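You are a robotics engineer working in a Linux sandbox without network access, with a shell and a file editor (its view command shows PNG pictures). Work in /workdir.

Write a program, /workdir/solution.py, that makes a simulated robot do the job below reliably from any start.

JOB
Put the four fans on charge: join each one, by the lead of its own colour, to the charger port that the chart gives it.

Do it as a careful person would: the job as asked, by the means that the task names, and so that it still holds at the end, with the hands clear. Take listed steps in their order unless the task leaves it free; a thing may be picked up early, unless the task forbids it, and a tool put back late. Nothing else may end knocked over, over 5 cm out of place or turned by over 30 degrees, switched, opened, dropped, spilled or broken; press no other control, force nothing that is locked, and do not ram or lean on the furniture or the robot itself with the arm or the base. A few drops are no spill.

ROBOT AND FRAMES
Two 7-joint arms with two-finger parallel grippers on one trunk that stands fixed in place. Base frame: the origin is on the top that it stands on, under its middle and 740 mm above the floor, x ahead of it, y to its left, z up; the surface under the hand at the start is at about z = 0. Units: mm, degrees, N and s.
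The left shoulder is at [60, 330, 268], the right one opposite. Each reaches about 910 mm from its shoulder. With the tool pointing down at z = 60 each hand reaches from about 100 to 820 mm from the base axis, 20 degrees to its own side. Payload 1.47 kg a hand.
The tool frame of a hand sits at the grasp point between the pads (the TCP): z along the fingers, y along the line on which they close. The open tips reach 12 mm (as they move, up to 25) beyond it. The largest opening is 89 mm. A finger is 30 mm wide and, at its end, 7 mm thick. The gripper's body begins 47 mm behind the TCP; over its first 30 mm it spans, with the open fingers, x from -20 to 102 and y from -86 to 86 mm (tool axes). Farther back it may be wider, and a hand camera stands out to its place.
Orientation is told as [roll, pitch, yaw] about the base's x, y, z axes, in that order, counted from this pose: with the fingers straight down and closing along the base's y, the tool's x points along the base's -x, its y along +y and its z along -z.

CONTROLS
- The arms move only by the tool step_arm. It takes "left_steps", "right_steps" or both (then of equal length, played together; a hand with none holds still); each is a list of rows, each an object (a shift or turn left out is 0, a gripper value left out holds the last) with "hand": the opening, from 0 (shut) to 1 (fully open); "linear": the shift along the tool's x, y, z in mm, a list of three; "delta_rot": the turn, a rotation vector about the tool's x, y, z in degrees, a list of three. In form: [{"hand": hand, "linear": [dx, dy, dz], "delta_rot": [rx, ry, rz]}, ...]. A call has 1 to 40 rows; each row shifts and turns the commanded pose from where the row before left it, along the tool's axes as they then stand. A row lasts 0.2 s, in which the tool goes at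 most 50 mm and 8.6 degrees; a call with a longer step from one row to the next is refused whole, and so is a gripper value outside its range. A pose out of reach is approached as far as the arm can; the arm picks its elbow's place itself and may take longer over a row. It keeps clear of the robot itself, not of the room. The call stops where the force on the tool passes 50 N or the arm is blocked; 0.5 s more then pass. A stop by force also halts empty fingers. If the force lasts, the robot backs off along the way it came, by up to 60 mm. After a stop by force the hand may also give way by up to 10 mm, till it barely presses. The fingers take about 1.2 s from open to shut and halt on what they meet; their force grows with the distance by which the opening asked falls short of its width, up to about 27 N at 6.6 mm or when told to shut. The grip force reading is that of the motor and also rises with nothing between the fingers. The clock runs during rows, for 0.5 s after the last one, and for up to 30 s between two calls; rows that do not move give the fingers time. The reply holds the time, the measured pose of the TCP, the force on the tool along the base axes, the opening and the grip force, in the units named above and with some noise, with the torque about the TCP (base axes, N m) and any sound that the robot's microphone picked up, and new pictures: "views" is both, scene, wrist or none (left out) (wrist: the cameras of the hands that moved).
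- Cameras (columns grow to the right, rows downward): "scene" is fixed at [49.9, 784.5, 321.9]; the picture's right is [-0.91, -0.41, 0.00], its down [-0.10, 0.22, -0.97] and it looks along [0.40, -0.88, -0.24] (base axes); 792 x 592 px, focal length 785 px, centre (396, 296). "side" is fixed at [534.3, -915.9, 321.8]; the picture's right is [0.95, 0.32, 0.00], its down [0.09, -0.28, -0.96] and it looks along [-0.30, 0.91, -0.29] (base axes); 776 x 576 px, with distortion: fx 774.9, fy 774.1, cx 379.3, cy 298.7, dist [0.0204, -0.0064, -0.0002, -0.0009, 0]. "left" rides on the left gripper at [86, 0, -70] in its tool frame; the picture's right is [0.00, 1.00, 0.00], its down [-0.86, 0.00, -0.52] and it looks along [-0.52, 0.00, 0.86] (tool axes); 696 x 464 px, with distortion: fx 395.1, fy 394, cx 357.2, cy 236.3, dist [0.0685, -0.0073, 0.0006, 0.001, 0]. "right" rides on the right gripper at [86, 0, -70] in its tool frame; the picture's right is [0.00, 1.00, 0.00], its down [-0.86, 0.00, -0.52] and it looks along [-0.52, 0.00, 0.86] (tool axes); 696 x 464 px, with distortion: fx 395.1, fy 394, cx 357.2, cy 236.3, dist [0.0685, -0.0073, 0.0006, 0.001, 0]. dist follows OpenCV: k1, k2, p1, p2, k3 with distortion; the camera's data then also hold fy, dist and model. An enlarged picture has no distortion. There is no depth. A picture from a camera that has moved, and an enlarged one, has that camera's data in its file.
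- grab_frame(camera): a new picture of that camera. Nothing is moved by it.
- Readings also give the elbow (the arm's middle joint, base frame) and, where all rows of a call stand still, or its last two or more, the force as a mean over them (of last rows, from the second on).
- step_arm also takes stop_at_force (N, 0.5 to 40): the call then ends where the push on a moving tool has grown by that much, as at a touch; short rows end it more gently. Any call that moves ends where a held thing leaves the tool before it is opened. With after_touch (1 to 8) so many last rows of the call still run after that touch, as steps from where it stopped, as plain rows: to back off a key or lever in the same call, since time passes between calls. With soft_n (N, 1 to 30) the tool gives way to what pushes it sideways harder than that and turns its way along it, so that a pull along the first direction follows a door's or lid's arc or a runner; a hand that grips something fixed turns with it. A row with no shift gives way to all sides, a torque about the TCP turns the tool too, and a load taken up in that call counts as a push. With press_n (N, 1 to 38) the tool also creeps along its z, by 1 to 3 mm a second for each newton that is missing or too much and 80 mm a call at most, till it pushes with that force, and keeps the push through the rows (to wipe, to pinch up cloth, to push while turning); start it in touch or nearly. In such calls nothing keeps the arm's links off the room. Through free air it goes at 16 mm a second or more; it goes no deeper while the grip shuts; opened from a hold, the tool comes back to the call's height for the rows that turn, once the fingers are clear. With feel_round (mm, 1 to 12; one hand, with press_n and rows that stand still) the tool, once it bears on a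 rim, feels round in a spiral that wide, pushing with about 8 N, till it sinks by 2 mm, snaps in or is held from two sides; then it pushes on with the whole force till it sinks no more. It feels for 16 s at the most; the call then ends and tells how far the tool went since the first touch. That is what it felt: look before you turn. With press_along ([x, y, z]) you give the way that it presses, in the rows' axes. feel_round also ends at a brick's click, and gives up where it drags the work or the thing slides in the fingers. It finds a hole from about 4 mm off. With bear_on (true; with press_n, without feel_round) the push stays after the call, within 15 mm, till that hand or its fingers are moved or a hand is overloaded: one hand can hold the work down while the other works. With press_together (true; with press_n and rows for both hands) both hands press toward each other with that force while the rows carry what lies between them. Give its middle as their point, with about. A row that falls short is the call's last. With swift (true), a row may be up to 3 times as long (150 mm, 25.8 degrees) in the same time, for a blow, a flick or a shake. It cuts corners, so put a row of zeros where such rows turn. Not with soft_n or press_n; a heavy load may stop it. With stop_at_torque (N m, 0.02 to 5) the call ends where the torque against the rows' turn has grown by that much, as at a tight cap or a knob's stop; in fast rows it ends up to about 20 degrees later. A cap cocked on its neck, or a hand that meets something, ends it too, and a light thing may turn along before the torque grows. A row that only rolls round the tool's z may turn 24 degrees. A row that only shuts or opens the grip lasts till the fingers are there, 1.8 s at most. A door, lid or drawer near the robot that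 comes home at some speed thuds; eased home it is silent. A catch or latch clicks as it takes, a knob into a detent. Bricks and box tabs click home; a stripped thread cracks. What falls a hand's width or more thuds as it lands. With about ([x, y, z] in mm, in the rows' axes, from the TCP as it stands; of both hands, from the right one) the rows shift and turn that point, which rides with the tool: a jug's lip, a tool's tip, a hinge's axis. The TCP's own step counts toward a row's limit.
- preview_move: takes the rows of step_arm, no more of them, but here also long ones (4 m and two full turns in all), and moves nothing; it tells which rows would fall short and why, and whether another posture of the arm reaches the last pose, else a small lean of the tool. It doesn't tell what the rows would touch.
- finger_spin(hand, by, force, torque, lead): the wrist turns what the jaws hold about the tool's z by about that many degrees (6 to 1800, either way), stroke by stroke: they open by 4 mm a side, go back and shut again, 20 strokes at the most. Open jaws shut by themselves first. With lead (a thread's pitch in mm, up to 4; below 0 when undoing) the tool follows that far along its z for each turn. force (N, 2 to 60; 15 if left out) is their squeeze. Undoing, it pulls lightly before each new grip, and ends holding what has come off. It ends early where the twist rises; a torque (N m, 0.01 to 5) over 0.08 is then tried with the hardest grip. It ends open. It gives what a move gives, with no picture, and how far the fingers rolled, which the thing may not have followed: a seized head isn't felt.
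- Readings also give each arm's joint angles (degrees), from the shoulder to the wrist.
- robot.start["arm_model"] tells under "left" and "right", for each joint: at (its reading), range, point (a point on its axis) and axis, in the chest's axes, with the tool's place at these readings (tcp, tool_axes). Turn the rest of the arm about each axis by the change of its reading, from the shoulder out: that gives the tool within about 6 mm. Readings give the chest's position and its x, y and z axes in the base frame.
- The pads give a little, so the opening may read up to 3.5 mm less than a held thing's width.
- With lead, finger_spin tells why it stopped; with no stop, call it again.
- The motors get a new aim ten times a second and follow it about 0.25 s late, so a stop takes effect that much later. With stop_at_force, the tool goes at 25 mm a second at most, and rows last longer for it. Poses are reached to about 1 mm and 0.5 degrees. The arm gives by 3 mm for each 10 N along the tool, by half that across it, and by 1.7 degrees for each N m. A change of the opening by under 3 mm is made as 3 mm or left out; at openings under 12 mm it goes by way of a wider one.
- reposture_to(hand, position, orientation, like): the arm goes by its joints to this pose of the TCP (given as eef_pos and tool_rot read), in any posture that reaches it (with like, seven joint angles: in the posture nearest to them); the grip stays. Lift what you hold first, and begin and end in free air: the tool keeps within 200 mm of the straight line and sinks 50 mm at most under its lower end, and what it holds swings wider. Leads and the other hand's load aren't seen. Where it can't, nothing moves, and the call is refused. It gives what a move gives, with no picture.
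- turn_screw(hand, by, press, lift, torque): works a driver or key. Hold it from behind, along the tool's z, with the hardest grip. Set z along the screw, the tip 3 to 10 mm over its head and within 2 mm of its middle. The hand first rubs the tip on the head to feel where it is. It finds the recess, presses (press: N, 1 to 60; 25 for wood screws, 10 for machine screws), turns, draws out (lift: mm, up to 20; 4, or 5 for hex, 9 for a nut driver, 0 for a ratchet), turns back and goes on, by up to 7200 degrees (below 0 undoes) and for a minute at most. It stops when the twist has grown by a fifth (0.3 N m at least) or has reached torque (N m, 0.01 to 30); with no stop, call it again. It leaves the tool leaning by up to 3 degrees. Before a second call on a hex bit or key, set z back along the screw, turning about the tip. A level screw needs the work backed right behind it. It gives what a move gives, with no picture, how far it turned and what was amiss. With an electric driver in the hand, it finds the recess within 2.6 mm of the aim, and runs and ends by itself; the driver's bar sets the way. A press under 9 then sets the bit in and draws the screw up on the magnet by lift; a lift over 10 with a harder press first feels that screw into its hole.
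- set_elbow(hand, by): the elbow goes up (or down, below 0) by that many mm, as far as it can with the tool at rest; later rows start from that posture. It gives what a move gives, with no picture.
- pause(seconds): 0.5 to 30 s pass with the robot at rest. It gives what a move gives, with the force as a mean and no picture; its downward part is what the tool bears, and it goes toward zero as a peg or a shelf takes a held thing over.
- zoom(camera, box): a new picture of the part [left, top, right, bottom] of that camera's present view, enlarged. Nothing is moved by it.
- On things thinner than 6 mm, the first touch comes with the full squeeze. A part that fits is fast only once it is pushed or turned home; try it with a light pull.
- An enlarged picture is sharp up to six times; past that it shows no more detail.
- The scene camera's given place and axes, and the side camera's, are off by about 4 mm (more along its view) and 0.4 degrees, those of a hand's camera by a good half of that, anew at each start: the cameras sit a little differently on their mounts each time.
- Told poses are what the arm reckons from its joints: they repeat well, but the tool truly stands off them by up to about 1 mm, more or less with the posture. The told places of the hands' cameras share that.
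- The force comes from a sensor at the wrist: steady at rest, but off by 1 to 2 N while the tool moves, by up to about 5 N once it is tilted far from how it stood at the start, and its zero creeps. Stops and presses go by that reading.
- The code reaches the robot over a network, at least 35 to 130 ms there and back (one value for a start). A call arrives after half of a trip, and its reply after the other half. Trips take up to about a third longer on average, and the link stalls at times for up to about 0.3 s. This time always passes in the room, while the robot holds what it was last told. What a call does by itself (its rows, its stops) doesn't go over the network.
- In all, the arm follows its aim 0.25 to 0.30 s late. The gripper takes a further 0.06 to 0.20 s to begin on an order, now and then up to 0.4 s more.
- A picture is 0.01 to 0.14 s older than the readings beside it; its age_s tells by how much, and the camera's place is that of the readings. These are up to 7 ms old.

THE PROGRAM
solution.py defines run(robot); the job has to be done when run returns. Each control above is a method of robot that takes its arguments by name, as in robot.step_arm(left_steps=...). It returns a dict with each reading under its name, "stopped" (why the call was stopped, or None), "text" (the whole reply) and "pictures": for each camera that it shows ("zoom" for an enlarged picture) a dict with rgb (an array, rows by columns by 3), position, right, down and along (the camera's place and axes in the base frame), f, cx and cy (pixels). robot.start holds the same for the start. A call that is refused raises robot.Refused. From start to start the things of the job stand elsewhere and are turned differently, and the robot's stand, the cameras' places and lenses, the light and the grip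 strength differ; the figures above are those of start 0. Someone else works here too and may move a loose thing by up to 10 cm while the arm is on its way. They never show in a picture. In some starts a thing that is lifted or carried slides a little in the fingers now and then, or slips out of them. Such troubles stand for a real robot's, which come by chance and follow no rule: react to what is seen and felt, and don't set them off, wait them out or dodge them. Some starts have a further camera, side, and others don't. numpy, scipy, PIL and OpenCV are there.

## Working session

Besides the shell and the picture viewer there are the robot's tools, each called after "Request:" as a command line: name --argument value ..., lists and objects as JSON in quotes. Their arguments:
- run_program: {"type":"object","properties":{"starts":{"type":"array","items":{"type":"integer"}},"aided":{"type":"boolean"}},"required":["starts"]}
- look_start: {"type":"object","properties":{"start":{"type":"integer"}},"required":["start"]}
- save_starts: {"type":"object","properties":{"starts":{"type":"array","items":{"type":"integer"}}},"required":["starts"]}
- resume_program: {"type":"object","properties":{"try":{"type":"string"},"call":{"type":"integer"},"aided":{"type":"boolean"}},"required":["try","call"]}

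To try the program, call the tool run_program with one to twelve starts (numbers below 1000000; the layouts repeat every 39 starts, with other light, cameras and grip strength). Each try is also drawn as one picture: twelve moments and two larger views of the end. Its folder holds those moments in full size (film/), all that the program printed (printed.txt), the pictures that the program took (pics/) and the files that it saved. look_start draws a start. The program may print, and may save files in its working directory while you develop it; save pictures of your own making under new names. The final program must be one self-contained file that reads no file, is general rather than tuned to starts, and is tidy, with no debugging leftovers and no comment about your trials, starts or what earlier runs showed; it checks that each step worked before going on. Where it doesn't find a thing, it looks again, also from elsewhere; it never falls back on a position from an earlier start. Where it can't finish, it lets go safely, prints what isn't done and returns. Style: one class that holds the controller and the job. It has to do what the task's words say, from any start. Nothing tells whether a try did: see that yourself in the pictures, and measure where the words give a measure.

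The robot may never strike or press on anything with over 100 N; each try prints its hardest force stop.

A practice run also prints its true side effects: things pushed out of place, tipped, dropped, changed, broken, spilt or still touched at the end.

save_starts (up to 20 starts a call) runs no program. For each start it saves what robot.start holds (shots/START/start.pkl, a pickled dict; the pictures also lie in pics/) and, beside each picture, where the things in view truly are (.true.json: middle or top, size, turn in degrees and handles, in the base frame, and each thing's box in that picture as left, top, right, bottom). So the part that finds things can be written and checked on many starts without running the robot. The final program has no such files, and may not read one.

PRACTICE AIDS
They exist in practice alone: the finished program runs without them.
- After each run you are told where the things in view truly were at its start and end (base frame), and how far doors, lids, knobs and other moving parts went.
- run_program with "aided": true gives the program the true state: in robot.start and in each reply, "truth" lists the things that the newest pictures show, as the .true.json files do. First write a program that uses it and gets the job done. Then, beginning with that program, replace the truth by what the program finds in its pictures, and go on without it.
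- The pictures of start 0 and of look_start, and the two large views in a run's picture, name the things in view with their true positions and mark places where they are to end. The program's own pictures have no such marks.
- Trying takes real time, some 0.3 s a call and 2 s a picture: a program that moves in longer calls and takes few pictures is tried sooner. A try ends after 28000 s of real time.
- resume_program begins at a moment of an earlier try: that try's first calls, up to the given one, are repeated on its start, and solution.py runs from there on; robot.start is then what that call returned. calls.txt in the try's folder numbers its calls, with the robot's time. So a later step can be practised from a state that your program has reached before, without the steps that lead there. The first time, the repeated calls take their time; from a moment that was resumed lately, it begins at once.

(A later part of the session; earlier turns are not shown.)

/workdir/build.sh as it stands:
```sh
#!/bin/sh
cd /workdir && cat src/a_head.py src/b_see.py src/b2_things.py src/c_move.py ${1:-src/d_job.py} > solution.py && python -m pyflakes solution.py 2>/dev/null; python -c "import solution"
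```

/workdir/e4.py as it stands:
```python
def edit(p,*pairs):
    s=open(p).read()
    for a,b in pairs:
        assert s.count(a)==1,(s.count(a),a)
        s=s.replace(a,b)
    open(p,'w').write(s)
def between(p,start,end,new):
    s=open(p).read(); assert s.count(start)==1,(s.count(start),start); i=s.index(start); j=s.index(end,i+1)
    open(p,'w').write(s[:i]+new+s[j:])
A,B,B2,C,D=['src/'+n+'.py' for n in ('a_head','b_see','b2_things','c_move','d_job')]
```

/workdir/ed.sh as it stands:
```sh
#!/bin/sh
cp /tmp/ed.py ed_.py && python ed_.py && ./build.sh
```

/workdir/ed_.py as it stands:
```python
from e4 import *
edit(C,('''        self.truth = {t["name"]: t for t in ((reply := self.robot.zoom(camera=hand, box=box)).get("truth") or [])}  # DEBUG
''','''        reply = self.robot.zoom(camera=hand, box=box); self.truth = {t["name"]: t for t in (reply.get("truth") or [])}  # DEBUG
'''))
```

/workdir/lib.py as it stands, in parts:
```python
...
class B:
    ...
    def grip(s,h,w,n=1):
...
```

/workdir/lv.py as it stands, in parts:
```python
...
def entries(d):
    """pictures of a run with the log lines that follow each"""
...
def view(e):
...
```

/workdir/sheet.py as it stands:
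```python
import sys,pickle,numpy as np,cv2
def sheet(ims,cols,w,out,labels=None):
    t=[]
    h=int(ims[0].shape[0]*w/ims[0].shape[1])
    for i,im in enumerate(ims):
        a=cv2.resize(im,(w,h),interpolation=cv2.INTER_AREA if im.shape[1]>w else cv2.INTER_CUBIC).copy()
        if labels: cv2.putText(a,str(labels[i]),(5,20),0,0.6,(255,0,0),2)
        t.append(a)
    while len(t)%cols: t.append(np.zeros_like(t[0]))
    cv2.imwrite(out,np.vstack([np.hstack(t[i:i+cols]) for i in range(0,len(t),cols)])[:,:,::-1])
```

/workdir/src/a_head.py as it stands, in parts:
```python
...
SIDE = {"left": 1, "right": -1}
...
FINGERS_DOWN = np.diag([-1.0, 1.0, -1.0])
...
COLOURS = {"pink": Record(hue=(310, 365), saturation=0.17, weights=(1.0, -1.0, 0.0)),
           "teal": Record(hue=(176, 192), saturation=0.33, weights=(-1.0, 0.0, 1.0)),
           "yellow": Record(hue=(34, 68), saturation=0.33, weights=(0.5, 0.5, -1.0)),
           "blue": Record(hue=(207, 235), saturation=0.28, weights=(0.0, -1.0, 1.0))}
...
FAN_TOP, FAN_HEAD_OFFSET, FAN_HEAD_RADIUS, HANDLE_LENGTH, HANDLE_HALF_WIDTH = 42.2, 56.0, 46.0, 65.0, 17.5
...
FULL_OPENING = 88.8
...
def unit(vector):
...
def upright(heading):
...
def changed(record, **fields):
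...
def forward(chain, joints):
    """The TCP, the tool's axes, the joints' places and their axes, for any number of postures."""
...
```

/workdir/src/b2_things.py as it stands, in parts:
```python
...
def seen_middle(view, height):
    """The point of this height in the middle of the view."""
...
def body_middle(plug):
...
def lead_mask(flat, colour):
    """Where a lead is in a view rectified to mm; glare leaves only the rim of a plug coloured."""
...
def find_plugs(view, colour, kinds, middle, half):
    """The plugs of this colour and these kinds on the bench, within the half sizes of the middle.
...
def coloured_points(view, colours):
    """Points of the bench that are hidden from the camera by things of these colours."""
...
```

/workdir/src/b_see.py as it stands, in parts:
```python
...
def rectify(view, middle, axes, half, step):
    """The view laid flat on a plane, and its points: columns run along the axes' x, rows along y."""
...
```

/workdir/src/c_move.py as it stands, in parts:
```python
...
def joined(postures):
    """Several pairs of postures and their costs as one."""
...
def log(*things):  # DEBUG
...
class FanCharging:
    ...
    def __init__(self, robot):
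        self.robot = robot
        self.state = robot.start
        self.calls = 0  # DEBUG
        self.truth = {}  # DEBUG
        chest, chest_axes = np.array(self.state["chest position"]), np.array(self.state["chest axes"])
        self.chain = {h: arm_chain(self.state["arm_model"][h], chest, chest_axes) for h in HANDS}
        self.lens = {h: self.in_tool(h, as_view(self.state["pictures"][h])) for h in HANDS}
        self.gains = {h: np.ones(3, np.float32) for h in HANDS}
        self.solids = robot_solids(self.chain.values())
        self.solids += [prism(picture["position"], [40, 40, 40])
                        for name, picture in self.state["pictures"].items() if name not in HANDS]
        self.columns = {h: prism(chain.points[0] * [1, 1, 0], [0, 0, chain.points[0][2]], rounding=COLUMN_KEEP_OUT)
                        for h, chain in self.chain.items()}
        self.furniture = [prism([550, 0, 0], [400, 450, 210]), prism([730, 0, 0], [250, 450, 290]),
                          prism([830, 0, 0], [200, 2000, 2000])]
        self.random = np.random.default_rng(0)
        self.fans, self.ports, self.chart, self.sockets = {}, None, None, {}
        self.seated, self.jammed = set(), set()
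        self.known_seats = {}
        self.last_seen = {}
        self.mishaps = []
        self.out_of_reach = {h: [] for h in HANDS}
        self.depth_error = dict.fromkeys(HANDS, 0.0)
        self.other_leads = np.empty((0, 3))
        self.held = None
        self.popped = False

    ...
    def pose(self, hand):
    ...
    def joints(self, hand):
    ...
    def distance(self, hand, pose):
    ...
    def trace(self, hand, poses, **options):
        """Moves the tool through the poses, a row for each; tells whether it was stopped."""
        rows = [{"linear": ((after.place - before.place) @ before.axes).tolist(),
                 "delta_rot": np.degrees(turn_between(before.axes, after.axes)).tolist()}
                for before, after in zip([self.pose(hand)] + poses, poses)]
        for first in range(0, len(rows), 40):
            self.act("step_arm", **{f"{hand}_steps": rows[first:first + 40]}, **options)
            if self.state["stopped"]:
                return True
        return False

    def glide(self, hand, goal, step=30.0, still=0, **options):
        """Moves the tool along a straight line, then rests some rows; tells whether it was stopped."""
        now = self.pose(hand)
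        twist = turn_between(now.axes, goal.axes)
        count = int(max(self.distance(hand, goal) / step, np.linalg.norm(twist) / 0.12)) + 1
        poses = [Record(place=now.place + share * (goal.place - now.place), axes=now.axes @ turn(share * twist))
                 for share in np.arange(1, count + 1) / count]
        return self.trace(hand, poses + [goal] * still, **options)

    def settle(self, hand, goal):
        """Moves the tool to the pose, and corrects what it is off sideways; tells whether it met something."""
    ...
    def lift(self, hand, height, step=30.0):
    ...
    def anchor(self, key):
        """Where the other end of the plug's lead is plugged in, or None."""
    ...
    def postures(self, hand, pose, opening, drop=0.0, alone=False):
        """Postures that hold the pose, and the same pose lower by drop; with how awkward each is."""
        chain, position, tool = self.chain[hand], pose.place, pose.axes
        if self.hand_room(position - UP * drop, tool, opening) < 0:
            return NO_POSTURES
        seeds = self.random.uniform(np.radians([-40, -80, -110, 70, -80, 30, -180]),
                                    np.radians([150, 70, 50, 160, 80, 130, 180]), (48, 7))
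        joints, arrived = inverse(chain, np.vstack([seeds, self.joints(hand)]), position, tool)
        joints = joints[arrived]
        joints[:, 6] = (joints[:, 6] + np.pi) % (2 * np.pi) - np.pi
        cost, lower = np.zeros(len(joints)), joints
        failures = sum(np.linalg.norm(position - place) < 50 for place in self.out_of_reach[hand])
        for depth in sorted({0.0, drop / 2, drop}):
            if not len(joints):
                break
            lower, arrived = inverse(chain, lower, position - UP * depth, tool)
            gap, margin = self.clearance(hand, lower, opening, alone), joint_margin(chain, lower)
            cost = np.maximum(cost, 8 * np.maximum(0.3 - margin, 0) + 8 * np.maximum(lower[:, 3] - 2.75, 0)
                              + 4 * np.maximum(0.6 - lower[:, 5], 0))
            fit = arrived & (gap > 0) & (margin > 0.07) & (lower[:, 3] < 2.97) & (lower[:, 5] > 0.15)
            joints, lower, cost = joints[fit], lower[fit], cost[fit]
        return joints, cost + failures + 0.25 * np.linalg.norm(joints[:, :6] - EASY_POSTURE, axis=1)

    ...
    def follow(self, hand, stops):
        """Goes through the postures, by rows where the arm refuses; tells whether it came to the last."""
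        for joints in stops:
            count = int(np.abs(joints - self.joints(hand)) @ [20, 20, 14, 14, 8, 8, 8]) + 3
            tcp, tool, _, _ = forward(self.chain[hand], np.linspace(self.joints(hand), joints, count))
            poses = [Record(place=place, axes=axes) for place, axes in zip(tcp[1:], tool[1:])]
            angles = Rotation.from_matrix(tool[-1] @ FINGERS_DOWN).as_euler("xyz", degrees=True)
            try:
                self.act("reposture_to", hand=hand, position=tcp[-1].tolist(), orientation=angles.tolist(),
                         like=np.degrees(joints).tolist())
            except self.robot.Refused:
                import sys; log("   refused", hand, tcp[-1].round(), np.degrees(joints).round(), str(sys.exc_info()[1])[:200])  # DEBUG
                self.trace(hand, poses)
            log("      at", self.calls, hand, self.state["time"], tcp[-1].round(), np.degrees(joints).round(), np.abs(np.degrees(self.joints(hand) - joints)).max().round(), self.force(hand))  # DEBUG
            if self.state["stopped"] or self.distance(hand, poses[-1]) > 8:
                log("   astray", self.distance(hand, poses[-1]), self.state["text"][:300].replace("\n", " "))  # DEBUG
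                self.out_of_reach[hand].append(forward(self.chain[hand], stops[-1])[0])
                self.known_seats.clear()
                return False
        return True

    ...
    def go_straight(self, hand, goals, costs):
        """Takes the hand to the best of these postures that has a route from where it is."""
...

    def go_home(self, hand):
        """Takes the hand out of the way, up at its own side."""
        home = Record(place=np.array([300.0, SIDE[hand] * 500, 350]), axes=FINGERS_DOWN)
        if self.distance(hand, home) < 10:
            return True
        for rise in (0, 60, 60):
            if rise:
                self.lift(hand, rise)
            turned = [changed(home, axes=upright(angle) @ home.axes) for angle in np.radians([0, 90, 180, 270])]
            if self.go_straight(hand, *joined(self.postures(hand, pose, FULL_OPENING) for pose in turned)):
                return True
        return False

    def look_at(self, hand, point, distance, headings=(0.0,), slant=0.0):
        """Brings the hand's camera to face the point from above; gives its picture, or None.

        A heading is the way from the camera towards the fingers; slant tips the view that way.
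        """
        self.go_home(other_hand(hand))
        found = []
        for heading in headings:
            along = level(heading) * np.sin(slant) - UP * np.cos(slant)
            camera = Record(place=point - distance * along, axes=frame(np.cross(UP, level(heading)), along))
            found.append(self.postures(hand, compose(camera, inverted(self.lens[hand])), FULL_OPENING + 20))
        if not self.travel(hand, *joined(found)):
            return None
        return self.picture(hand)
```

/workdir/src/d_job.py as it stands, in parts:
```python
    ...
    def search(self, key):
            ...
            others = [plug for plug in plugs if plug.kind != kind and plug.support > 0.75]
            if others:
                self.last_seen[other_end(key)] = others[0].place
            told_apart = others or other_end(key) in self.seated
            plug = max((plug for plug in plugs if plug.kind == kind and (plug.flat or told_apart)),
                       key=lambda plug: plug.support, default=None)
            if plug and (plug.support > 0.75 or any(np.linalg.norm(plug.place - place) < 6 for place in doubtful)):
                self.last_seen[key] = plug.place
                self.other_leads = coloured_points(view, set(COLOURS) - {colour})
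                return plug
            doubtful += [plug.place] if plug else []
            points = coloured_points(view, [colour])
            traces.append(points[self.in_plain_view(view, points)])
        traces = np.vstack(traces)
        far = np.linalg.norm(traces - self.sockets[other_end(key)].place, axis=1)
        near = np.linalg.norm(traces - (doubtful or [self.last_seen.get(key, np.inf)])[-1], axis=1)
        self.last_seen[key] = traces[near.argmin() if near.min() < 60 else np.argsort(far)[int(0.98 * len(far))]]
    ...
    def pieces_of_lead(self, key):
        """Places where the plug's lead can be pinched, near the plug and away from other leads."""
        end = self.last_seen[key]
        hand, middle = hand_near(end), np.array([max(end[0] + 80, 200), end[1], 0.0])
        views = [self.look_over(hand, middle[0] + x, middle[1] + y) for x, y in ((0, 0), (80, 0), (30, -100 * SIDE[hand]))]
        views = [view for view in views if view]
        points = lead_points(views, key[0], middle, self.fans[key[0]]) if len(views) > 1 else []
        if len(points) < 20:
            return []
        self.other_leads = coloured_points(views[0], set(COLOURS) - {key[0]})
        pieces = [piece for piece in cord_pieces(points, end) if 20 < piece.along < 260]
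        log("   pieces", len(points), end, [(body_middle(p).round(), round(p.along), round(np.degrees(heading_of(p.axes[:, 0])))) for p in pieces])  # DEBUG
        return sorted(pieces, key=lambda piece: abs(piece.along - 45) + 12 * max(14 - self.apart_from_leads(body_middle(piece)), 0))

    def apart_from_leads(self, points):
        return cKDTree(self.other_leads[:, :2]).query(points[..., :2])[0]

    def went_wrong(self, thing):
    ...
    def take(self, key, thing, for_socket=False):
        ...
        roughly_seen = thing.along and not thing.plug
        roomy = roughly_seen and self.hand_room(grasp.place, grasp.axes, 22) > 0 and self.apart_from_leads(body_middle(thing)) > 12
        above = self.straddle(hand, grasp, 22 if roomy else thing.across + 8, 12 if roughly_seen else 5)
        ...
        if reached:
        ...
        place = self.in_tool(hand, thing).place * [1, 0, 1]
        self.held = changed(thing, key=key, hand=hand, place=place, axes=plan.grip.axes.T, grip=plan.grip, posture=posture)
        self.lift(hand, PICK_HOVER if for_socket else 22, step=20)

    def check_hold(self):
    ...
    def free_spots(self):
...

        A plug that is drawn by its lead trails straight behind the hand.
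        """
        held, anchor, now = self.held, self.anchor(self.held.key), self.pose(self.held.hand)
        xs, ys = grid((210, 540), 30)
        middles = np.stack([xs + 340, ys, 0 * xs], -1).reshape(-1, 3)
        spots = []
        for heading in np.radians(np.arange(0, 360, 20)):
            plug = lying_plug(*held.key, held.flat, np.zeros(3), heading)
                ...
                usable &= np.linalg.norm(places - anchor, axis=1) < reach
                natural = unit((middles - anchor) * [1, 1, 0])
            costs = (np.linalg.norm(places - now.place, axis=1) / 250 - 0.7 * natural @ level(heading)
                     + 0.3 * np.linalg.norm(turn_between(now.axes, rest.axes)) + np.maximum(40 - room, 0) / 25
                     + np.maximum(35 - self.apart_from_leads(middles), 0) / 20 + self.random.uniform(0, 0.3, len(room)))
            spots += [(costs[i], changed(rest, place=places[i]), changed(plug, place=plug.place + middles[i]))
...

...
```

```bash
cd /workdir; cat src/b2_things.py; cat sm.py kl.sh pk.py lv.py; ls
```

```text
# ---------------------------------------------------------------------------------------------
# Finding the things

def fitted_lens(lens):
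    """The hand's camera where it truly sits, told by the open fingers in its picture; or None."""
    edges = (np.concatenate([FINGER_EDGES, FINGER_EDGES[:, ::-1] * [1, -1, 1]]) - lens.place) @ lens.axes
    outline = along_segments(edges[:, 0], edges[:, 1], 1.0)
    fit = fit_outline([lens], lambda rgb: -np.minimum(rgb.max(-1), 0.5), lambda eye: outline, lens.place, lens.axes,
                      [2, 2, 4, 0.0015, 0.0015, 0.002], [7, 3, 1, 0.5])
    back = lens.axes @ fit.axes.T
    if fit.support < 0.75:
        return None
    return changed(lens, place=lens.place + back @ (lens.place - fit.place), axes=back @ lens.axes)


def slot_shade(rgb, socket):
    """What a slot lacks: colour on a fan, light on the charger."""
    return rgb.mean(-1) if socket.kind == "large" else np.maximum(tint(rgb, socket.colour), 0)


def fit_slot(view, slot):
    """The slot's exact pose from its outline, of which a lead may hide a part."""
    corners = np.array([(1, 1, 0), (1, -1, 0), (-1, -1, 0), (-1, 1, 0)]) * np.append(PLUGS[slot.kind].slot, 0) / 2
    outline = along_segments(corners, np.roll(corners, -1, 0), 0.4)
    fit = fit_outline([view], lambda rgb: -slot_shade(rgb, slot), lambda eye: outline, slot.place, slot.axes,
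                      [1.5, 1.5, 1e-3, 1e-4, 1e-4, 0.02], [1.8, 1.0, 0.6])
    return changed(slot, **vars(fit))


def find_slot(view, socket, reach):
    """The socket's slot within the reach of where it is expected, or None."""
    half = np.array(PLUGS[socket.kind].slot) / 2
    step = float(np.clip(pixel_size(view, socket.place) / 2, 0.15, 0.3))
    flat, points = rectify(view, socket.place, socket.axes, half + reach + 3, step)
    shade = slot_shade(flat, socket)
    shade = shade / max(np.percentile(shade, 60), 0.03)

    def mean_over(size, shift=(0, 0)):
        blurred = cv2.blur(shade, tuple(2 * int(length / 2 / step) + 1 for length in size))
        return np.roll(blurred, (int(round(shift[1] / step)), int(round(shift[0] / step))), (0, 1))

    sides = [mean_over((1.5, 2 * half[1] - 2), (sign * (half[0] + 1.3), 0)) for sign in (1, -1)]
    sides += [mean_over((2 * half[0] - 1, 1.5), (0, sign * (half[1] + 1.3))) for sign in (1, -1)]
    contrast = np.sort(sides, 0)[:3].mean(0) - mean_over(2 * half)
    contrast[np.linalg.norm(points - socket.place, axis=-1) > reach] = 0
    fits = []
    while contrast.max() > 0.08 and len(fits) < 4 and not any(fit.support > 0.85 for fit in fits):
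        place = points[np.unravel_index(contrast.argmax(), contrast.shape)]
        fits.append(fit_slot(view, changed(socket, place=place)))
        fits[-1].contrast = contrast.max()  # DEBUG
        contrast[np.linalg.norm(points - place, axis=-1) < 3] = 0
    return max((fit for fit in fits if fit.support > 0.5), key=lambda fit: fit.support, default=None)


def lead_lies_on(view, socket):
    """Whether a lead's colour shows where the plug's body has to come down."""
    half = np.array([BODY_THICKNESS, PLUGS[socket.kind].width]) / 2 - 0.5
    flat, _ = rectify(view, socket.place + UP * CORD_THICKNESS / 2, socket.axes, half, 0.25)
    colours = [colour for colour in COLOURS if socket.kind == "large" or colour != socket.colour]
    return np.any([colour_mask(flat, colour) for colour in colours], 0).mean() > 0.03


def meeting_point(sights, expected):
    """The point nearest to the lines of sight to a slot, at about the height where it is expected."""
    weights = [(np.eye(3) - np.outer(sight.ray, sight.ray)) * sight.support ** 4 for sight in sights]
    weights.append(0.04 * np.outer(UP, UP))
    places = [sight.place for sight in sights] + [expected]
    return np.linalg.solve(sum(weights), sum(weight @ place for weight, place in zip(weights, places)))


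def fan_covers(x, y):
    """A fan's footprint about its socket."""
    return (((x > -HANDLE_LENGTH) & (x < FAN_HEAD_OFFSET) & (np.abs(y) < HANDLE_HALF_WIDTH))
            | (np.hypot(x - FAN_HEAD_OFFSET, y) < FAN_HEAD_RADIUS))


def seen_middle(view, height):
    """The point of this height in the middle of the view."""
    return at_height(view, view.place + view.axes[:, 2], height)


def find_fan(view, colour):
    """The socket of the fan of this colour, or None."""
    flat, points = rectify(view, seen_middle(view, FAN_TOP), np.eye(3), (360, 360), 3.0)
    reach = FAN_HEAD_OFFSET + FAN_HEAD_RADIUS
    rough = match_shape(colour_mask(flat, colour), points, fan_covers, reach, 15, np.radians(np.arange(0, 360, 10)))
    flat, points = rectify(view, rough.place, np.eye(3), (135, 135), 1.2)
    fan = match_shape(colour_mask(flat, colour), points, fan_covers, reach, 8,
                      rough.heading + np.radians(np.arange(-7, 8)))
    if fan.score < 0.7:
        return None
    socket = Record(kind="small", colour=colour, place=fan.place, axes=upright(fan.heading))
    slot = find_slot(view, socket, 11)
    return slot if slot and slot.support > 0.7 else socket


def find_ports(view):
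    """The charger's sockets in the order of their numbers, or None.

    They are numbered from left to right as seen from the wider side of the row.
    """
    def covers(x, y):
        return (np.abs(x) < CHARGER_HALF[0]) & (np.abs(y) < CHARGER_HALF[1])

    flat, points = rectify(view, seen_middle(view, CHARGER_TOP), np.eye(3), (360, 360), 3.0)
    box = match_shape(white_mask(flat), points, covers, np.hypot(*CHARGER_HALF), 18, np.radians(np.arange(0, 180, 4)))
    along = ((PORT_COUNT - 1) / 2 - np.arange(PORT_COUNT)) * PORT_PITCH
    for heading in (box.heading, box.heading + np.pi):
        axes = upright(heading)
        slots = [find_slot(view, Record(kind="large", place=box.place + axes @ [PORT_OFFSET, y, 0], axes=axes), 11)
                 for y in along]
        places = np.array([slot.place if slot else box.place for slot in slots])
        good = np.array([slot is not None for slot in slots])
        while good.sum() >= PORT_COUNT - 2:
            slope, middle = np.polyfit(along[good], places[good], 1)
            row = middle + along[:, None] * slope
            misses = np.linalg.norm(places - row, axis=1) * good
            if misses.max() < 1.0 and abs(np.linalg.norm(slope) - 1) < 0.03:
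                axes = upright(heading_of(slope) - np.pi / 2)
                return [Record(kind="large", place=place, axes=axes) for place in row]
            good[misses.argmax()] = False
    return None


def chart_axes(heading):
    """The axes of a chart that leans back towards the heading: x to the right, y down its face."""
    up = level(heading) * np.sin(CHART_LEAN) + UP * np.cos(CHART_LEAN)
    right = np.cross(level(heading), UP)
    return np.stack([right, -up, np.cross(up, right)], 1)


def read_digit(ink):
    """The digit that the mask is most like, and how well they agree."""
    def blurred(mask):
        return cv2.GaussianBlur(cv2.resize(np.float32(mask), (18, 30), interpolation=cv2.INTER_AREA), (0, 0), 1.2).ravel()

    likeness = {digit: np.corrcoef(blurred(ink), blurred([[c == "#" for c in row] for row in rows.split()]))[0, 1]
                for digit, rows in DIGITS.items()}
    digit = max(likeness, key=likeness.get)
    return digit, likeness[digit]


def last_glyph(view, middle, axes):
    """The mask of the last large glyph in a row of the chart and its height over the row's middle."""
    step = 0.6
    grey = rectify(view, middle + axes[:, 0] * 125, axes, (78, 26), step)[0].mean(-1)
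    ink = grey < (np.percentile(grey, 8) + np.percentile(grey, 80)) / 2
    _, labels, stats, _ = cv2.connectedComponentsWithStats(ink.astype(np.uint8))
    glyphs = [(left, top, wide, tall, label) for label, (left, top, wide, tall, _) in enumerate(stats)
              if label and abs(tall * step - DIGIT_HEIGHT) < 5 and wide * step > 7 and 0 < top < len(ink) - tall]
    if len(glyphs) < 2 or max(glyphs)[2] * step > 0.8 * DIGIT_HEIGHT or max(glyphs)[0] * step < 95:
        return None
    left, top, wide, tall, label = max(glyphs)
    return labels[top:top + tall, left:left + wide] == label, (len(ink) / 2 - top - tall / 2) * step


def read_chart(view, foot, heading):
    """The chart near this foot and heading: its true ones and each colour's port; or None."""
    def icon_covers(x, y):
        return (np.hypot(x, y) < 20) | ((x > 0) & (x < 63) & (np.abs(y) < 8))

    axes = chart_axes(heading)
    for _ in range(3):
        flat, points = rectify(view, foot - axes[:, 1] * CHART_LENGTH / 2, axes, (380, 260), 1.5)
        icons = {colour: match_shape(colour_mask(flat, colour), points, icon_covers, 65, 6, [0]) for colour in COLOURS}
        rows = dict(zip(sorted(icons, key=lambda colour: icons[colour].place[2]), CHART_ROWS))
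        feet = np.array([at_height(view, icons[colour].place, row * np.cos(CHART_LEAN)) + axes[:, 1] * row
                         for colour, row in rows.items()])
        corner = np.median(feet, 0)
        foot = corner + axes[:, 0] * ICON_OFFSET
    if min(icon.score for icon in icons.values()) < 0.5 or np.abs(feet - corner).max() > 25:
        return None
    middle = corner - axes[:, 1] * np.mean(CHART_ROWS)
    readings = []
    for heading in heading + np.radians(np.arange(-24, 25, 1.5)):
        axes = chart_axes(heading)
        foot = middle + axes @ [ICON_OFFSET, np.mean(CHART_ROWS), 0]
        glyphs = [last_glyph(view, foot - axes[:, 1] * row, axes) for row in rows.values()]
        if None not in glyphs:
            ports, likeness = zip(*(read_digit(ink) for ink, _ in glyphs))
            if min(likeness) > 0.6 and len(set(ports)) == len(ports):
                readings.append(Record(foot=foot, heading=heading, ports=dict(zip(rows, ports)),
                                       misfit=np.abs([rise for _, rise in glyphs]).sum()))
    return min(readings, key=lambda reading: reading.misfit, default=None)


def lying_plug(colour, kind, flat, middle, heading):
    """A plug that lies on the bench with the middle of its body over this point."""
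    across, height = (PLUGS[kind].width, BODY_THICKNESS)[::1 if flat else -1]
    return Record(colour=colour, kind=kind, flat=flat, across=across, height=height, along=0.0, plug=None,
                  place=np.append(middle[:2], height / 2) + level(heading) * BODY_LENGTH / 2, axes=upright(heading))


def body_middle(plug):
    return plug.place - plug.axes[:, 0] * BODY_LENGTH / 2


def fit_plug(views, guess, spread, reaches):
    """The plug's pose from the outline of its body, less the part behind its boot."""
    half = np.array([BODY_LENGTH, guess.across, guess.height]) / 2 - BODY_ROUNDING
    middle = np.array([-BODY_LENGTH / 2, 0, 0])
    corners = middle + half * (2 * np.array(list(np.ndindex(2, 2, 2))) - 1)
    around = np.array([(0, np.cos(a), np.sin(a)) for a in np.radians(np.arange(0, 360, 15))])

    def outline(eye):
        rims = np.vstack([corner + BODY_ROUNDING * around @ frame(corner - eye, [1, 0.01, 0.02]).T for corner in corners])
        sight = frame(middle - eye, [1, 0.01, 0.02])
        flat = (rims - eye) @ sight
        hull = rims[ConvexHull(flat[:, 1:] / flat[:, :1]).vertices]
        points, beside = along_segments(hull, np.roll(hull, -1, 0), 0.8)
        clear = (points[:, 0] > BODY_ROUNDING - BODY_LENGTH) | (np.abs(points @ sight[:, 1]) > 4.3)
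        return points[clear], beside[clear]

    fit = fit_outline(views, lambda rgb: tint(rgb, guess.colour), outline, guess.place, guess.axes, spread, reaches)
    return changed(guess, **vars(fit))


def fit_lying(view, guess):
    """The pose of a plug that lies on the bench, from a guess that is a few mm off at most."""
    return fit_plug([view], guess, [3, 3, 0.1, 0.005, 0.005, 0.1], [3.5, 1.8, 1.0])


def fit_askew(views, guess):
    """A plug that its lead may have rolled or propped up, in the pose that the fingers will roll it to."""
    fits = [fit_plug(views, changed(guess, axes=guess.axes @ turn([roll, 0, 0])), [3, 3, 3, 0.3, 0.15, 0.1], [3.5, 1.8, 1.0, 0.6])
            for roll in (0.0, -0.6, 0.6)]
    fit = max(fits, key=lambda fit: fit.support + 0.05 * (fit is fits[0]))
    way = fit.axes[:, 0] * [1, 1, abs(fit.axes[2, 0]) > 0.035]
    flat = guess.flat == (abs(fit.axes[2, 2]) > abs(fit.axes[2, 1]))
    plug = changed(lying_plug(guess.colour, guess.kind, flat, fit.place, 0.0), axes=frame(way, UP), support=fit.support)
    middle, resting = body_middle(fit), np.abs(plug.axes[2]) @ [BODY_LENGTH, 0, plug.height] / 2
    plug.raw = np.degrees(np.arcsin(fit.axes[2, :2])), middle[2] - resting  # DEBUG
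    if middle[2] < resting + 2.5:
        middle = at_height(views[0], middle, resting)
    return changed(plug, place=middle + plug.axes[:, 0] * BODY_LENGTH / 2)


def plug_covers(x, y):
    """The footprint of a plug of middling width with its boot, about the middle of its body."""
    behind = -BODY_LENGTH / 2 - x
    return (((np.abs(x) < BODY_LENGTH / 2) & (np.abs(y) < 7.0))
            | ((behind >= 0) & (behind < BOOT_LENGTH + 6) & (np.abs(y) < 3.3 - behind / 10)))


def lead_mask(flat, colour):
    """Where a lead is in a view rectified to mm; glare leaves only the rim of a plug coloured."""
    mask = colour_mask(flat, colour).astype(np.uint8)
    washed_out = cv2.morphologyEx(mask, cv2.MORPH_CLOSE, disc(10)) & (flat.min(-1) > 0.55)
    return cv2.morphologyEx(mask | washed_out, cv2.MORPH_CLOSE, disc(1))


def plug_shapes(view, colour, middle, half):
    """The places and headings of the patches of this colour that are shaped like a plug."""
    flat, points = rectify(view, np.append(middle[:2], BODY_THICKNESS * 0.75), np.eye(3), half, 1.0)
    mask = lead_mask(flat, colour)
    thick = cv2.morphologyEx(mask, cv2.MORPH_OPEN, disc(3))
    _, labels, stats, centres = cv2.connectedComponentsWithStats(thick)
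    for label, (column, row) in enumerate(centres.astype(int)):
        if not label or stats[label, cv2.CC_STAT_AREA] > 1500:
            continue
        near = np.s_[max(row - 60, 0):row + 61, max(column - 60, 0):column + 61]
        left = labels[near] == label
        while left.sum() > 90:
            own = mask[near] & cv2.dilate(left.astype(np.uint8), disc(18))
            shape = match_shape(own, points[near], plug_covers, 30, 4, np.radians(np.arange(0, 360, 8)))
            x, y, _ = np.moveaxis((points[near] - shape.place) @ upright(shape.heading), -1, 0)
            body = (np.abs(x + 4) < 22) & (np.abs(y) < 11)
            if shape.score < 0.35 or not (left & body).any():
                break
            yield shape
            left &= ~body
            mask[near][body] = 0


def find_plugs(view, colour, kinds, middle, half):
    """The plugs of this colour and these kinds on the bench, within the half sizes of the middle.

    On their sides the kinds look alike, and the first of them is assumed.
    """
    found = []
    for shape in plug_shapes(view, colour, middle, half):
        size = pixel_size(view, shape.place)
        guesses = [(kind, True) for kind in kinds] + [(kinds[0], False)]
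        fits = [fit_lying(view, lying_plug(colour, kind, flat, shape.place, shape.heading)) for kind, flat in guesses]
        best = max(fits, key=lambda fit: fit.support + 0.1 * fit.flat)
        best.all = np.array([f.support for f in fits])  # DEBUG
        ends = project(view, best.place - np.outer([0, BODY_LENGTH], best.axes[:, 0]))
        if best.support > 0.55 and in_picture(view, ends, 6 / size).all():
            found.append(best)
    return found


def coloured_points(view, colours):
    """Points of the bench that are hidden from the camera by things of these colours."""
    flat, points = rectify(view, seen_middle(view, CORD_THICKNESS), np.eye(3), (380, 400), 1.5)
    mask = np.any([colour_mask(flat, colour) for colour in colours], 0)
    return points[cv2.medianBlur(mask.astype(np.uint8), 3) > 0]


def lead_points(views, colour, middle, fan):
    """Points in space that have the lead's colour in all the views, the fan of that colour aside."""
    def off_the_fan(view, points):
        x, y, _ = np.moveaxis((at_height(view, points, FAN_TOP - 12) - fan.place) @ fan.axes, -1, 0)
        return ~np.any([fan_covers(x + dx, y + dy) for dx in (-14, 0, 14) for dy in (-14, 0, 14)], 0)

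    masks = []
    for view in views:
        flat, points = rectify(view, np.append(middle[:2], 0), np.eye(3), (330, 330), 1.0)
        masks.append(np.float32(lead_mask(flat, colour) & off_the_fan(view, points)))
    lines = at_height(views[0], points[masks[0] > 0], np.arange(0.0, 130, 1.5)[:, None, None])
    if not lines.size:
        return np.empty((0, 3))
    agreement = np.ones(lines.shape[:2])
    for view, mask in zip(views[1:], masks[1:]):
        agreement *= sample(cv2.GaussianBlur(mask, (0, 0), 1.5), (at_height(view, lines, 0) - points[0, 0])[..., :2])
    best = agreement.argmax(0)
    return lines[best, np.arange(len(best))][agreement.max(0) > 0.2]


def cord_pieces(points, end):
    """Level pieces of a lead, as things to pinch, each with its distance from the end along the lead."""
    _, kept = np.unique(np.floor(points / 2.5), axis=0, return_index=True)
    points = points[kept]
    tree = cKDTree(points)
    along = dijkstra(tree.sparse_distance_matrix(tree, 11.0).tocsr(), indices=tree.query(end)[1])
    along = np.minimum(along, 100 + 2 * np.linalg.norm(points - end, axis=1))
    pieces = []
    for index in np.argsort(along):
        near = np.array(tree.query_ball_point(points[index], 15.0))
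        middle = points[near].mean(0)
        if len(near) < 10 or any(np.linalg.norm(middle - body_middle(piece)) < 14 for piece in pieces):
            continue
        _, spread, (way, _, _) = np.linalg.svd(points[near] - middle, full_matrices=False)
        if spread[0] > 1.5 * spread[1] and abs(way[2]) < 0.5:
            heading = heading_of(way * -np.sign((points[near] - middle) @ way @ (along[near] - along[index]) + 1e-9))
            pieces.append(Record(place=middle + level(heading) * BODY_LENGTH / 2, axes=upright(heading),
                                 flat=True, across=CORD_THICKNESS, height=CORD_THICKNESS, along=along[index], plug=None))
    return pieces
import re,glob,sys
for d in sorted(glob.glob(f'runs/{sys.argv[1]}_*'),key=lambda d:int(d.split('start')[1])):
    o=d.split('start')[1]+':'; 
    for l in open(d+'/log.txt'):
        if l.startswith('=='): o+=f" |{''.join(x[0] for x in re.findall(chr(39)+r'(\w+)'+chr(39),l))}@{float(l.split()[-2]):.0f} "
        if l.startswith('   pushed'): o+='S' if ' True ' in l else 'H' if float(re.sub(r'\[.*?\]','',l).split()[4])>20 else '.'
        if l.startswith('   sweep'): o+='~'
        if l.startswith('   lay '): o+='L'
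        if l.startswith('   LOST'): o+='!'
        if l.startswith('   astray'): o+='a'
        if l.startswith('   touch'): o+='t'
        if l.startswith('   pieces'): o+='c'
        if 'pop' in l: o+='P'
    print(o)
#!/bin/sh
# usage: kl.sh run_start from_call to_call [extra-grep-v]
awk -v a=$2 -v b=$3 '/^==/{t=$(NF-1)} t>=a && t<=b' runs/$1/log.txt | grep -v "^      pic\|^      at\|   seen\|stopped in row .* the force on the tool changed${4:+\|$4}" | sed 's/np.float64//g;s/np.float32//g;s/array//g;s/  */ /g' | cut -c1-170 | uniq
# pk.py RUN_startS KEY(e.g. ps) COLS W [first] [count]: pictures taken during attempts at that plug, with the log line after each
import sys,re,glob,cv2
from sheet import sheet
d='runs/'+sys.argv[1]; want=sys.argv[2]; first=int(sys.argv[5]) if len(sys.argv)>5 else 0; count=int(sys.argv[6]) if len(sys.argv)>6 else 12
fs=[f for f in sorted(glob.glob(d+'/pics/*.png'),key=lambda f:int(f.split('/')[-1].split('_')[0])) if not f.split('/')[-1].startswith('000')]
L=open(d+'/log.txt').read().split('\n'); k=0; key=''; out=[]
for i,l in enumerate(L):
    if l.startswith('=='): key=''.join(x[0] for x in re.findall(r"'(\w+)'",l))
    if l.startswith('      pic'):
        if key==want and k<len(fs): out.append((fs[k],(L[i+1].split() or [''])[0]))
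        k+=1
print(len(out)); out=out[first:first+count]
sheet([cv2.imread(f)[:,:,::-1] for f,_ in out],int(sys.argv[3]),int(sys.argv[4]),'v/o.png',[f"{first+j} {f.split('/')[-1][:3]} {t}" for j,(f,t) in enumerate(out)])
from dv import *
import re
from m15 import nums
S.log=lambda *a:None
def entries(d):
    """pictures of a run with the log lines that follow each"""
    fs=[f for f in sorted(glob.glob(d+'/pics/*.png'),key=lambda f:int(f.split('/')[-1].split('_')[0])) if not f.split('/')[-1].startswith('000')]
    M={h:(S.Record(place=np.zeros(3),axes=np.eye(3)),np.ones(3,np.float32)) for h in S.HANDS}; out=[]; key=None
    for l in open(d+'/log.txt'):
        if l.startswith('mount'):
            v=nums(l); M[l.split()[1]]=(S.Record(place=np.array(v[:3]),axes=S.turn(np.radians(v[3:6]))),np.float32(v[6:9]))
        if l.startswith('=='): key=tuple(re.findall(r"'(\w+)'",l))
        if l.startswith('      pic') and len(out)<len(fs):
            h=l.split()[2]; out.append(S.Record(file=fs[len(out)],hand=h,key=key,lines=[],cal=M[h],cam=eval('('+l.split(' cam ')[1].replace('] [[','], [[')+')') if ' cam ' in l else None))
        elif out: out[-1].lines.append(l.rstrip())
    return out
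def view(e):
    v=pic(e.file); t=S.Record(place=np.array(e.cam[0]),axes=np.array(e.cam[1])) if e.cam else S.compose(v,e.cal[0]); return S.changed(v,rgb=v.rgb*e.cal[1],place=t.place,axes=t.axes)
def draw(v,fit,im=None,c=(255,0,0)):
    im=np.ascontiguousarray(np.clip(v.rgb*255,0,255).astype(np.uint8)) if im is None else im
    C=np.array([[-28*i,(j-.5)*fit.across,(k-.5)*fit.height] for i,j,k in np.ndindex(2,2,2)])
    p=S.project(v,fit.place+C@fit.axes.T).astype(int)
    for a in range(8):
        for b in (1,2,4):
            if not a&b: cv2.line(im,tuple(p[a].tolist()),tuple(p[a|b].tolist()),c,1)
    return im
a_.py
build.sh
cl.py
dv.py
e1.py
e2.py
e3.py
e4.py
ed.sh
ed_.py
exp.sh
exp1.py
fake.py
fx.py
keep.pkl
kin.py
kl.sh
lg.sh
lib.py
lv.py
m1.py
m10.py
m11.py
m12.py
m13.py
m14.py
m15.py
m16.py
m17.py
m18.py
m19.py
m2.py
m20.py
m21.py
m22.py
m23.py
m24.py
m25.py
m26.py
m27.py
m28.py
m29.py
m3.py
m30.py
m4.py
m5.py
m6.py
m7.py
m8.py
m9.py
ms.py
p1.py
p10.py
p2.py
p3.py
p4.py
p5.py
p6.py
p7.py
p8.py
p9.py
pics
pk.py
ps.py
runs
sd.py
sh.py
sheet.py
shots
sm.py
solution.py
src
src_v1
src_v2
src_v3
src_v4
start0
t1.py
t2.py
t3.py
tights.pkl
tl.py
v
```

```bash
cd /workdir; cat > /tmp/ed.py <<'EOF'
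from e4 import *
edit(C,
('''        """Moves the tool through the poses, a row for each; tells whether it was stopped."""''',
 '''        """Moves the tool through the poses, a row for each; tells whether it was stopped or fell short."""'''),
('''            if self.state["stopped"]:
                return True
        return False

    def glide''','''            if self.state["stopped"]:
                return True
        fell_short = self.distance(hand, poses[-1]) > 6
        if fell_short:
            log("   short", poses[-1].place, self.pose(hand).place - poses[-1].place, self.state["text"][:300].replace("\\n", " "))  # DEBUG
            self.note_out_of_reach(hand, poses[-1].place)
        return fell_short

    def note_out_of_reach(self, hand, place):
        self.out_of_reach[hand].append(place)
        self.known_seats.clear()

    def glide'''),
('''np.linalg.norm(position - place) < 50 for''','''np.linalg.norm((position - place)[:2]) < 50 for'''),
('''                self.out_of_reach[hand].append(forward(self.chain[hand], stops[-1])[0])
                self.known_seats.clear()
''','''                self.note_out_of_reach(hand, forward(self.chain[hand], stops[-1])[0])
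'''),
("        self.other_leads = np.empty((0, 3))\n","        self.leads = np.empty((0, 3))\n"),
)
between(C,'    def go_home','    def look_at','''    def go_home(self, hand):
        """Takes the hand out of the way, up at its own side and with the elbow outward."""
        def elbow_inward(joints):
            points = forward(self.chain[hand], joints)[2]
            return np.maximum(SIDE[hand] * (points[..., 0, 1] - points[..., 3, 1]) + 30, 0)

        home = Record(place=np.array([300.0, SIDE[hand] * 500, 350]), axes=FINGERS_DOWN)
        if self.distance(hand, home) < 10 and elbow_inward(self.joints(hand)) < 25:
            return True
        for rise in (0, 60, 60):
            if rise:
                self.lift(hand, rise)
            turned = [changed(home, axes=upright(angle) @ home.axes) for angle in np.radians([0, 90, 180, 270])]
            goals, costs = joined(self.postures(hand, pose, FULL_OPENING) for pose in turned)
            if self.go_straight(hand, goals, costs + elbow_inward(goals) / 15):
                return True
        return False

''')
edit(D,
("self.other_leads = coloured_points(view, set(COLOURS) - {colour})","self.leads = coloured_points(view, COLOURS)"),
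("self.other_leads = coloured_points(views[0], set(COLOURS) - {key[0]})","self.leads = coloured_points(views[0], COLOURS)"),
("12 * max(14 - self.apart_from_leads(body_middle(piece)), 0))","20 * max(14 - self.apart_from_leads(piece, body_middle(piece)), 0))"),
('''    def apart_from_leads(self, points):
        return cKDTree(self.other_leads[:, :2]).query(points[..., :2])[0]
''','''    def apart_from_leads(self, thing, points):
        """How far the points are from the leads and plugs that were last seen, this thing aside."""
        x, y, _ = ((self.leads - thing.place) @ thing.axes).T
        others = self.leads[(np.abs(x + 30) > 45) | (np.abs(y) > thing.across / 2 + 5)]
        return cKDTree(others[:, :2]).query(points[..., :2])[0]
'''),
("self.apart_from_leads(body_middle(thing)) > 12","self.apart_from_leads(thing, body_middle(thing)) > 12"),
('''        self.held = changed(thing, key=key, hand=hand, place=place, axes=plan.grip.axes.T, grip=plan.grip, posture=posture)
''','''        self.held = changed(thing, key=key, hand=hand, place=place, axes=plan.grip.axes.T, grip=plan.grip,
                            posture=posture, as_it_lay=thing)
'''),
("np.maximum(35 - self.apart_from_leads(middles), 0) / 20 +","cluttered / 12 +"),
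('''        spots = []
        for heading in np.radians(np.arange(0, 360, 20)):''','''        cluttered = np.maximum(35 - self.apart_from_leads(held.as_it_lay, middles), 0)
        spots = []
        for heading in np.radians(np.arange(0, 360, 20)):'''),
('''                natural = unit(''','''                usable &= (places - fan.place) @ fan.axes[:, 0] < max((now.place - fan.place) @ fan.axes[:, 0], -HANDLE_LENGTH) + 25
                natural = unit('''),
('''        held, anchor, now = self.held, self.anchor(self.held.key), self.pose(self.held.hand)
''','''        held, anchor, now = self.held, self.anchor(self.held.key), self.pose(self.held.hand)
        fan = self.fans[held.key[0]]
'''),
('''        A plug that is drawn by its lead trails straight behind the hand.
''','''        A plug that is drawn by its lead trails straight behind the hand. A lead that is plugged in
        stays slack, and is not drawn in under the fans' handles.
'''),
)
EOF
./ed.sh; grep -n "SETBACK\|^==" runs/017_start24/log.txt | head -40; python pk.py 017_start24 ps 4 400 0 12
```

```text
32:== ('teal', 'small') 30 47.1 14.02
79:== ('teal', 'large') 76 122.5 20.62
126:== ('yellow', 'small') 126 196.1 25.82
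195:== ('yellow', 'large') 196 296.3 33.0
256:== ('blue', 'small') 263 387.6 37.07
414:SETBACK ('blue', 'small') it did not find its way in
422:== ('blue', 'small') 437 629.9 55.64
640:SETBACK ('blue', 'small') something lay on its socket
648:== ('blue', 'small') 696 1009.4 73.01
681:SETBACK ('blue', 'small') no hand can take it where it lies
682:== ('blue', 'small') 732 1071.1 93.4
728:SETBACK ('blue', 'small') no hand can take it where it lies
729:== ('blue', 'large') 791 1164.2 113.04
777:== ('pink', 'small') 840 1230.8 119.31
833:SETBACK ('pink', 'small') it was not found
834:== ('pink', 'small') 909 1333.9 139.59
882:== ('pink', 'large') 962 1412.1 148.46
900:SETBACK ('pink', 'large') its socket could not be reached
906:== ('pink', 'large') 991 1468.3 164.4
940:SETBACK ('pink', 'large') its socket could not be reached
946:== ('pink', 'large') 1041 1556.6 189.69
25
```

View /workdir/v/o.png

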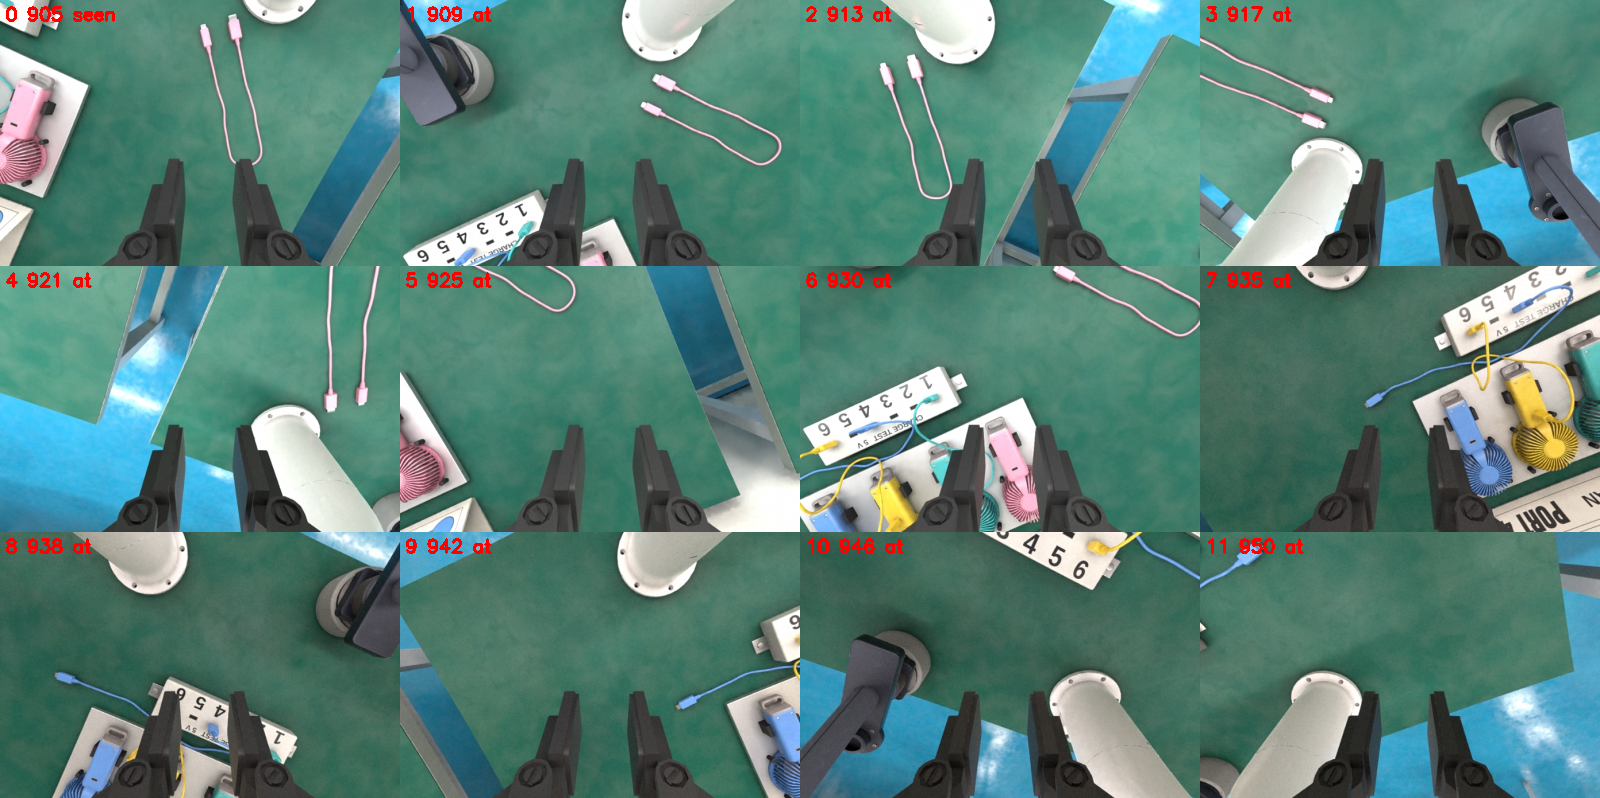

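```bash
cd /workdir; cat > a_.py <<'EOF'
from lv import *
from sheet import sheet
E=[e for e in entries('runs/017_start24') if e.key==('pink','small')][:5]
print(E[0].cal[1])
ims=[]
for e in E:
    v=view(e)
    g=e.cal[1]
    raw=v.rgb/g
    for mode in (0,1):
        vv=S.changed(v,rgb=np.minimum(raw*g/g.min(),1)) if mode else v
        mid=np.array([205,300,6.75])
        flat,points=S.rectify(vv,mid,np.eye(3),(90,90),1.0)
        h,s,val=cv2.split(cv2.cvtColor(flat,cv2.COLOR_RGB2HSV))
        m=S.lead_mask(flat,'pink')
        ims+= [np.clip(flat*255,0,255).astype(np.uint8), np.dstack([m*255]*3).astype(np.uint8)]
        b=val>0.9
        print(e.file[-14:],mode,np.percentile(s[b],[10,50,90]).round(2),np.percentile((h[b]+60)%360-60,[10,50,90]).round(), [(p.kind,p.flat,round(p.support,2)) for p in S.find_plugs(vv,'pink',['small','large'],S.seen_middle(vv,0),(380,400))])
sheet(ims,8,200,'v/o.png',['']*len(ims))
EOF
python a_.py
```

```text
[0.99 1.   1.04]
s/905_left.png 0 [0.05 0.13 0.17] [-52. 228. 292.] [('large', True, np.float64(0.68))]
s/905_left.png 1 [0.01 0.11 0.17] [-56. -34. 299.] [('large', True, np.float64(0.68))]
s/909_left.png 0 [0.05 0.12 0.17] [-49. 228. 283.] []
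s/909_left.png 1 [0.   0.08 0.17] [-56. -26. 299.] []
s/913_left.png 0 [0.05 0.08 0.14] [-52. 233. 292.] []
s/913_left.png 1 [0.   0.04 0.14] [-57. 180. 298.] []
s/917_left.png 0 [0.05 0.09 0.2 ] [-45. 229. 277.] []
s/917_left.png 1 [0.   0.06 0.2 ] [-53. 180. 299.] []
s/921_left.png 0 [0.05 0.1  0.18] [-49. 260. 288.] []
s/921_left.png 1 [0.   0.07 0.18] [-57. 180. 299.] []
```

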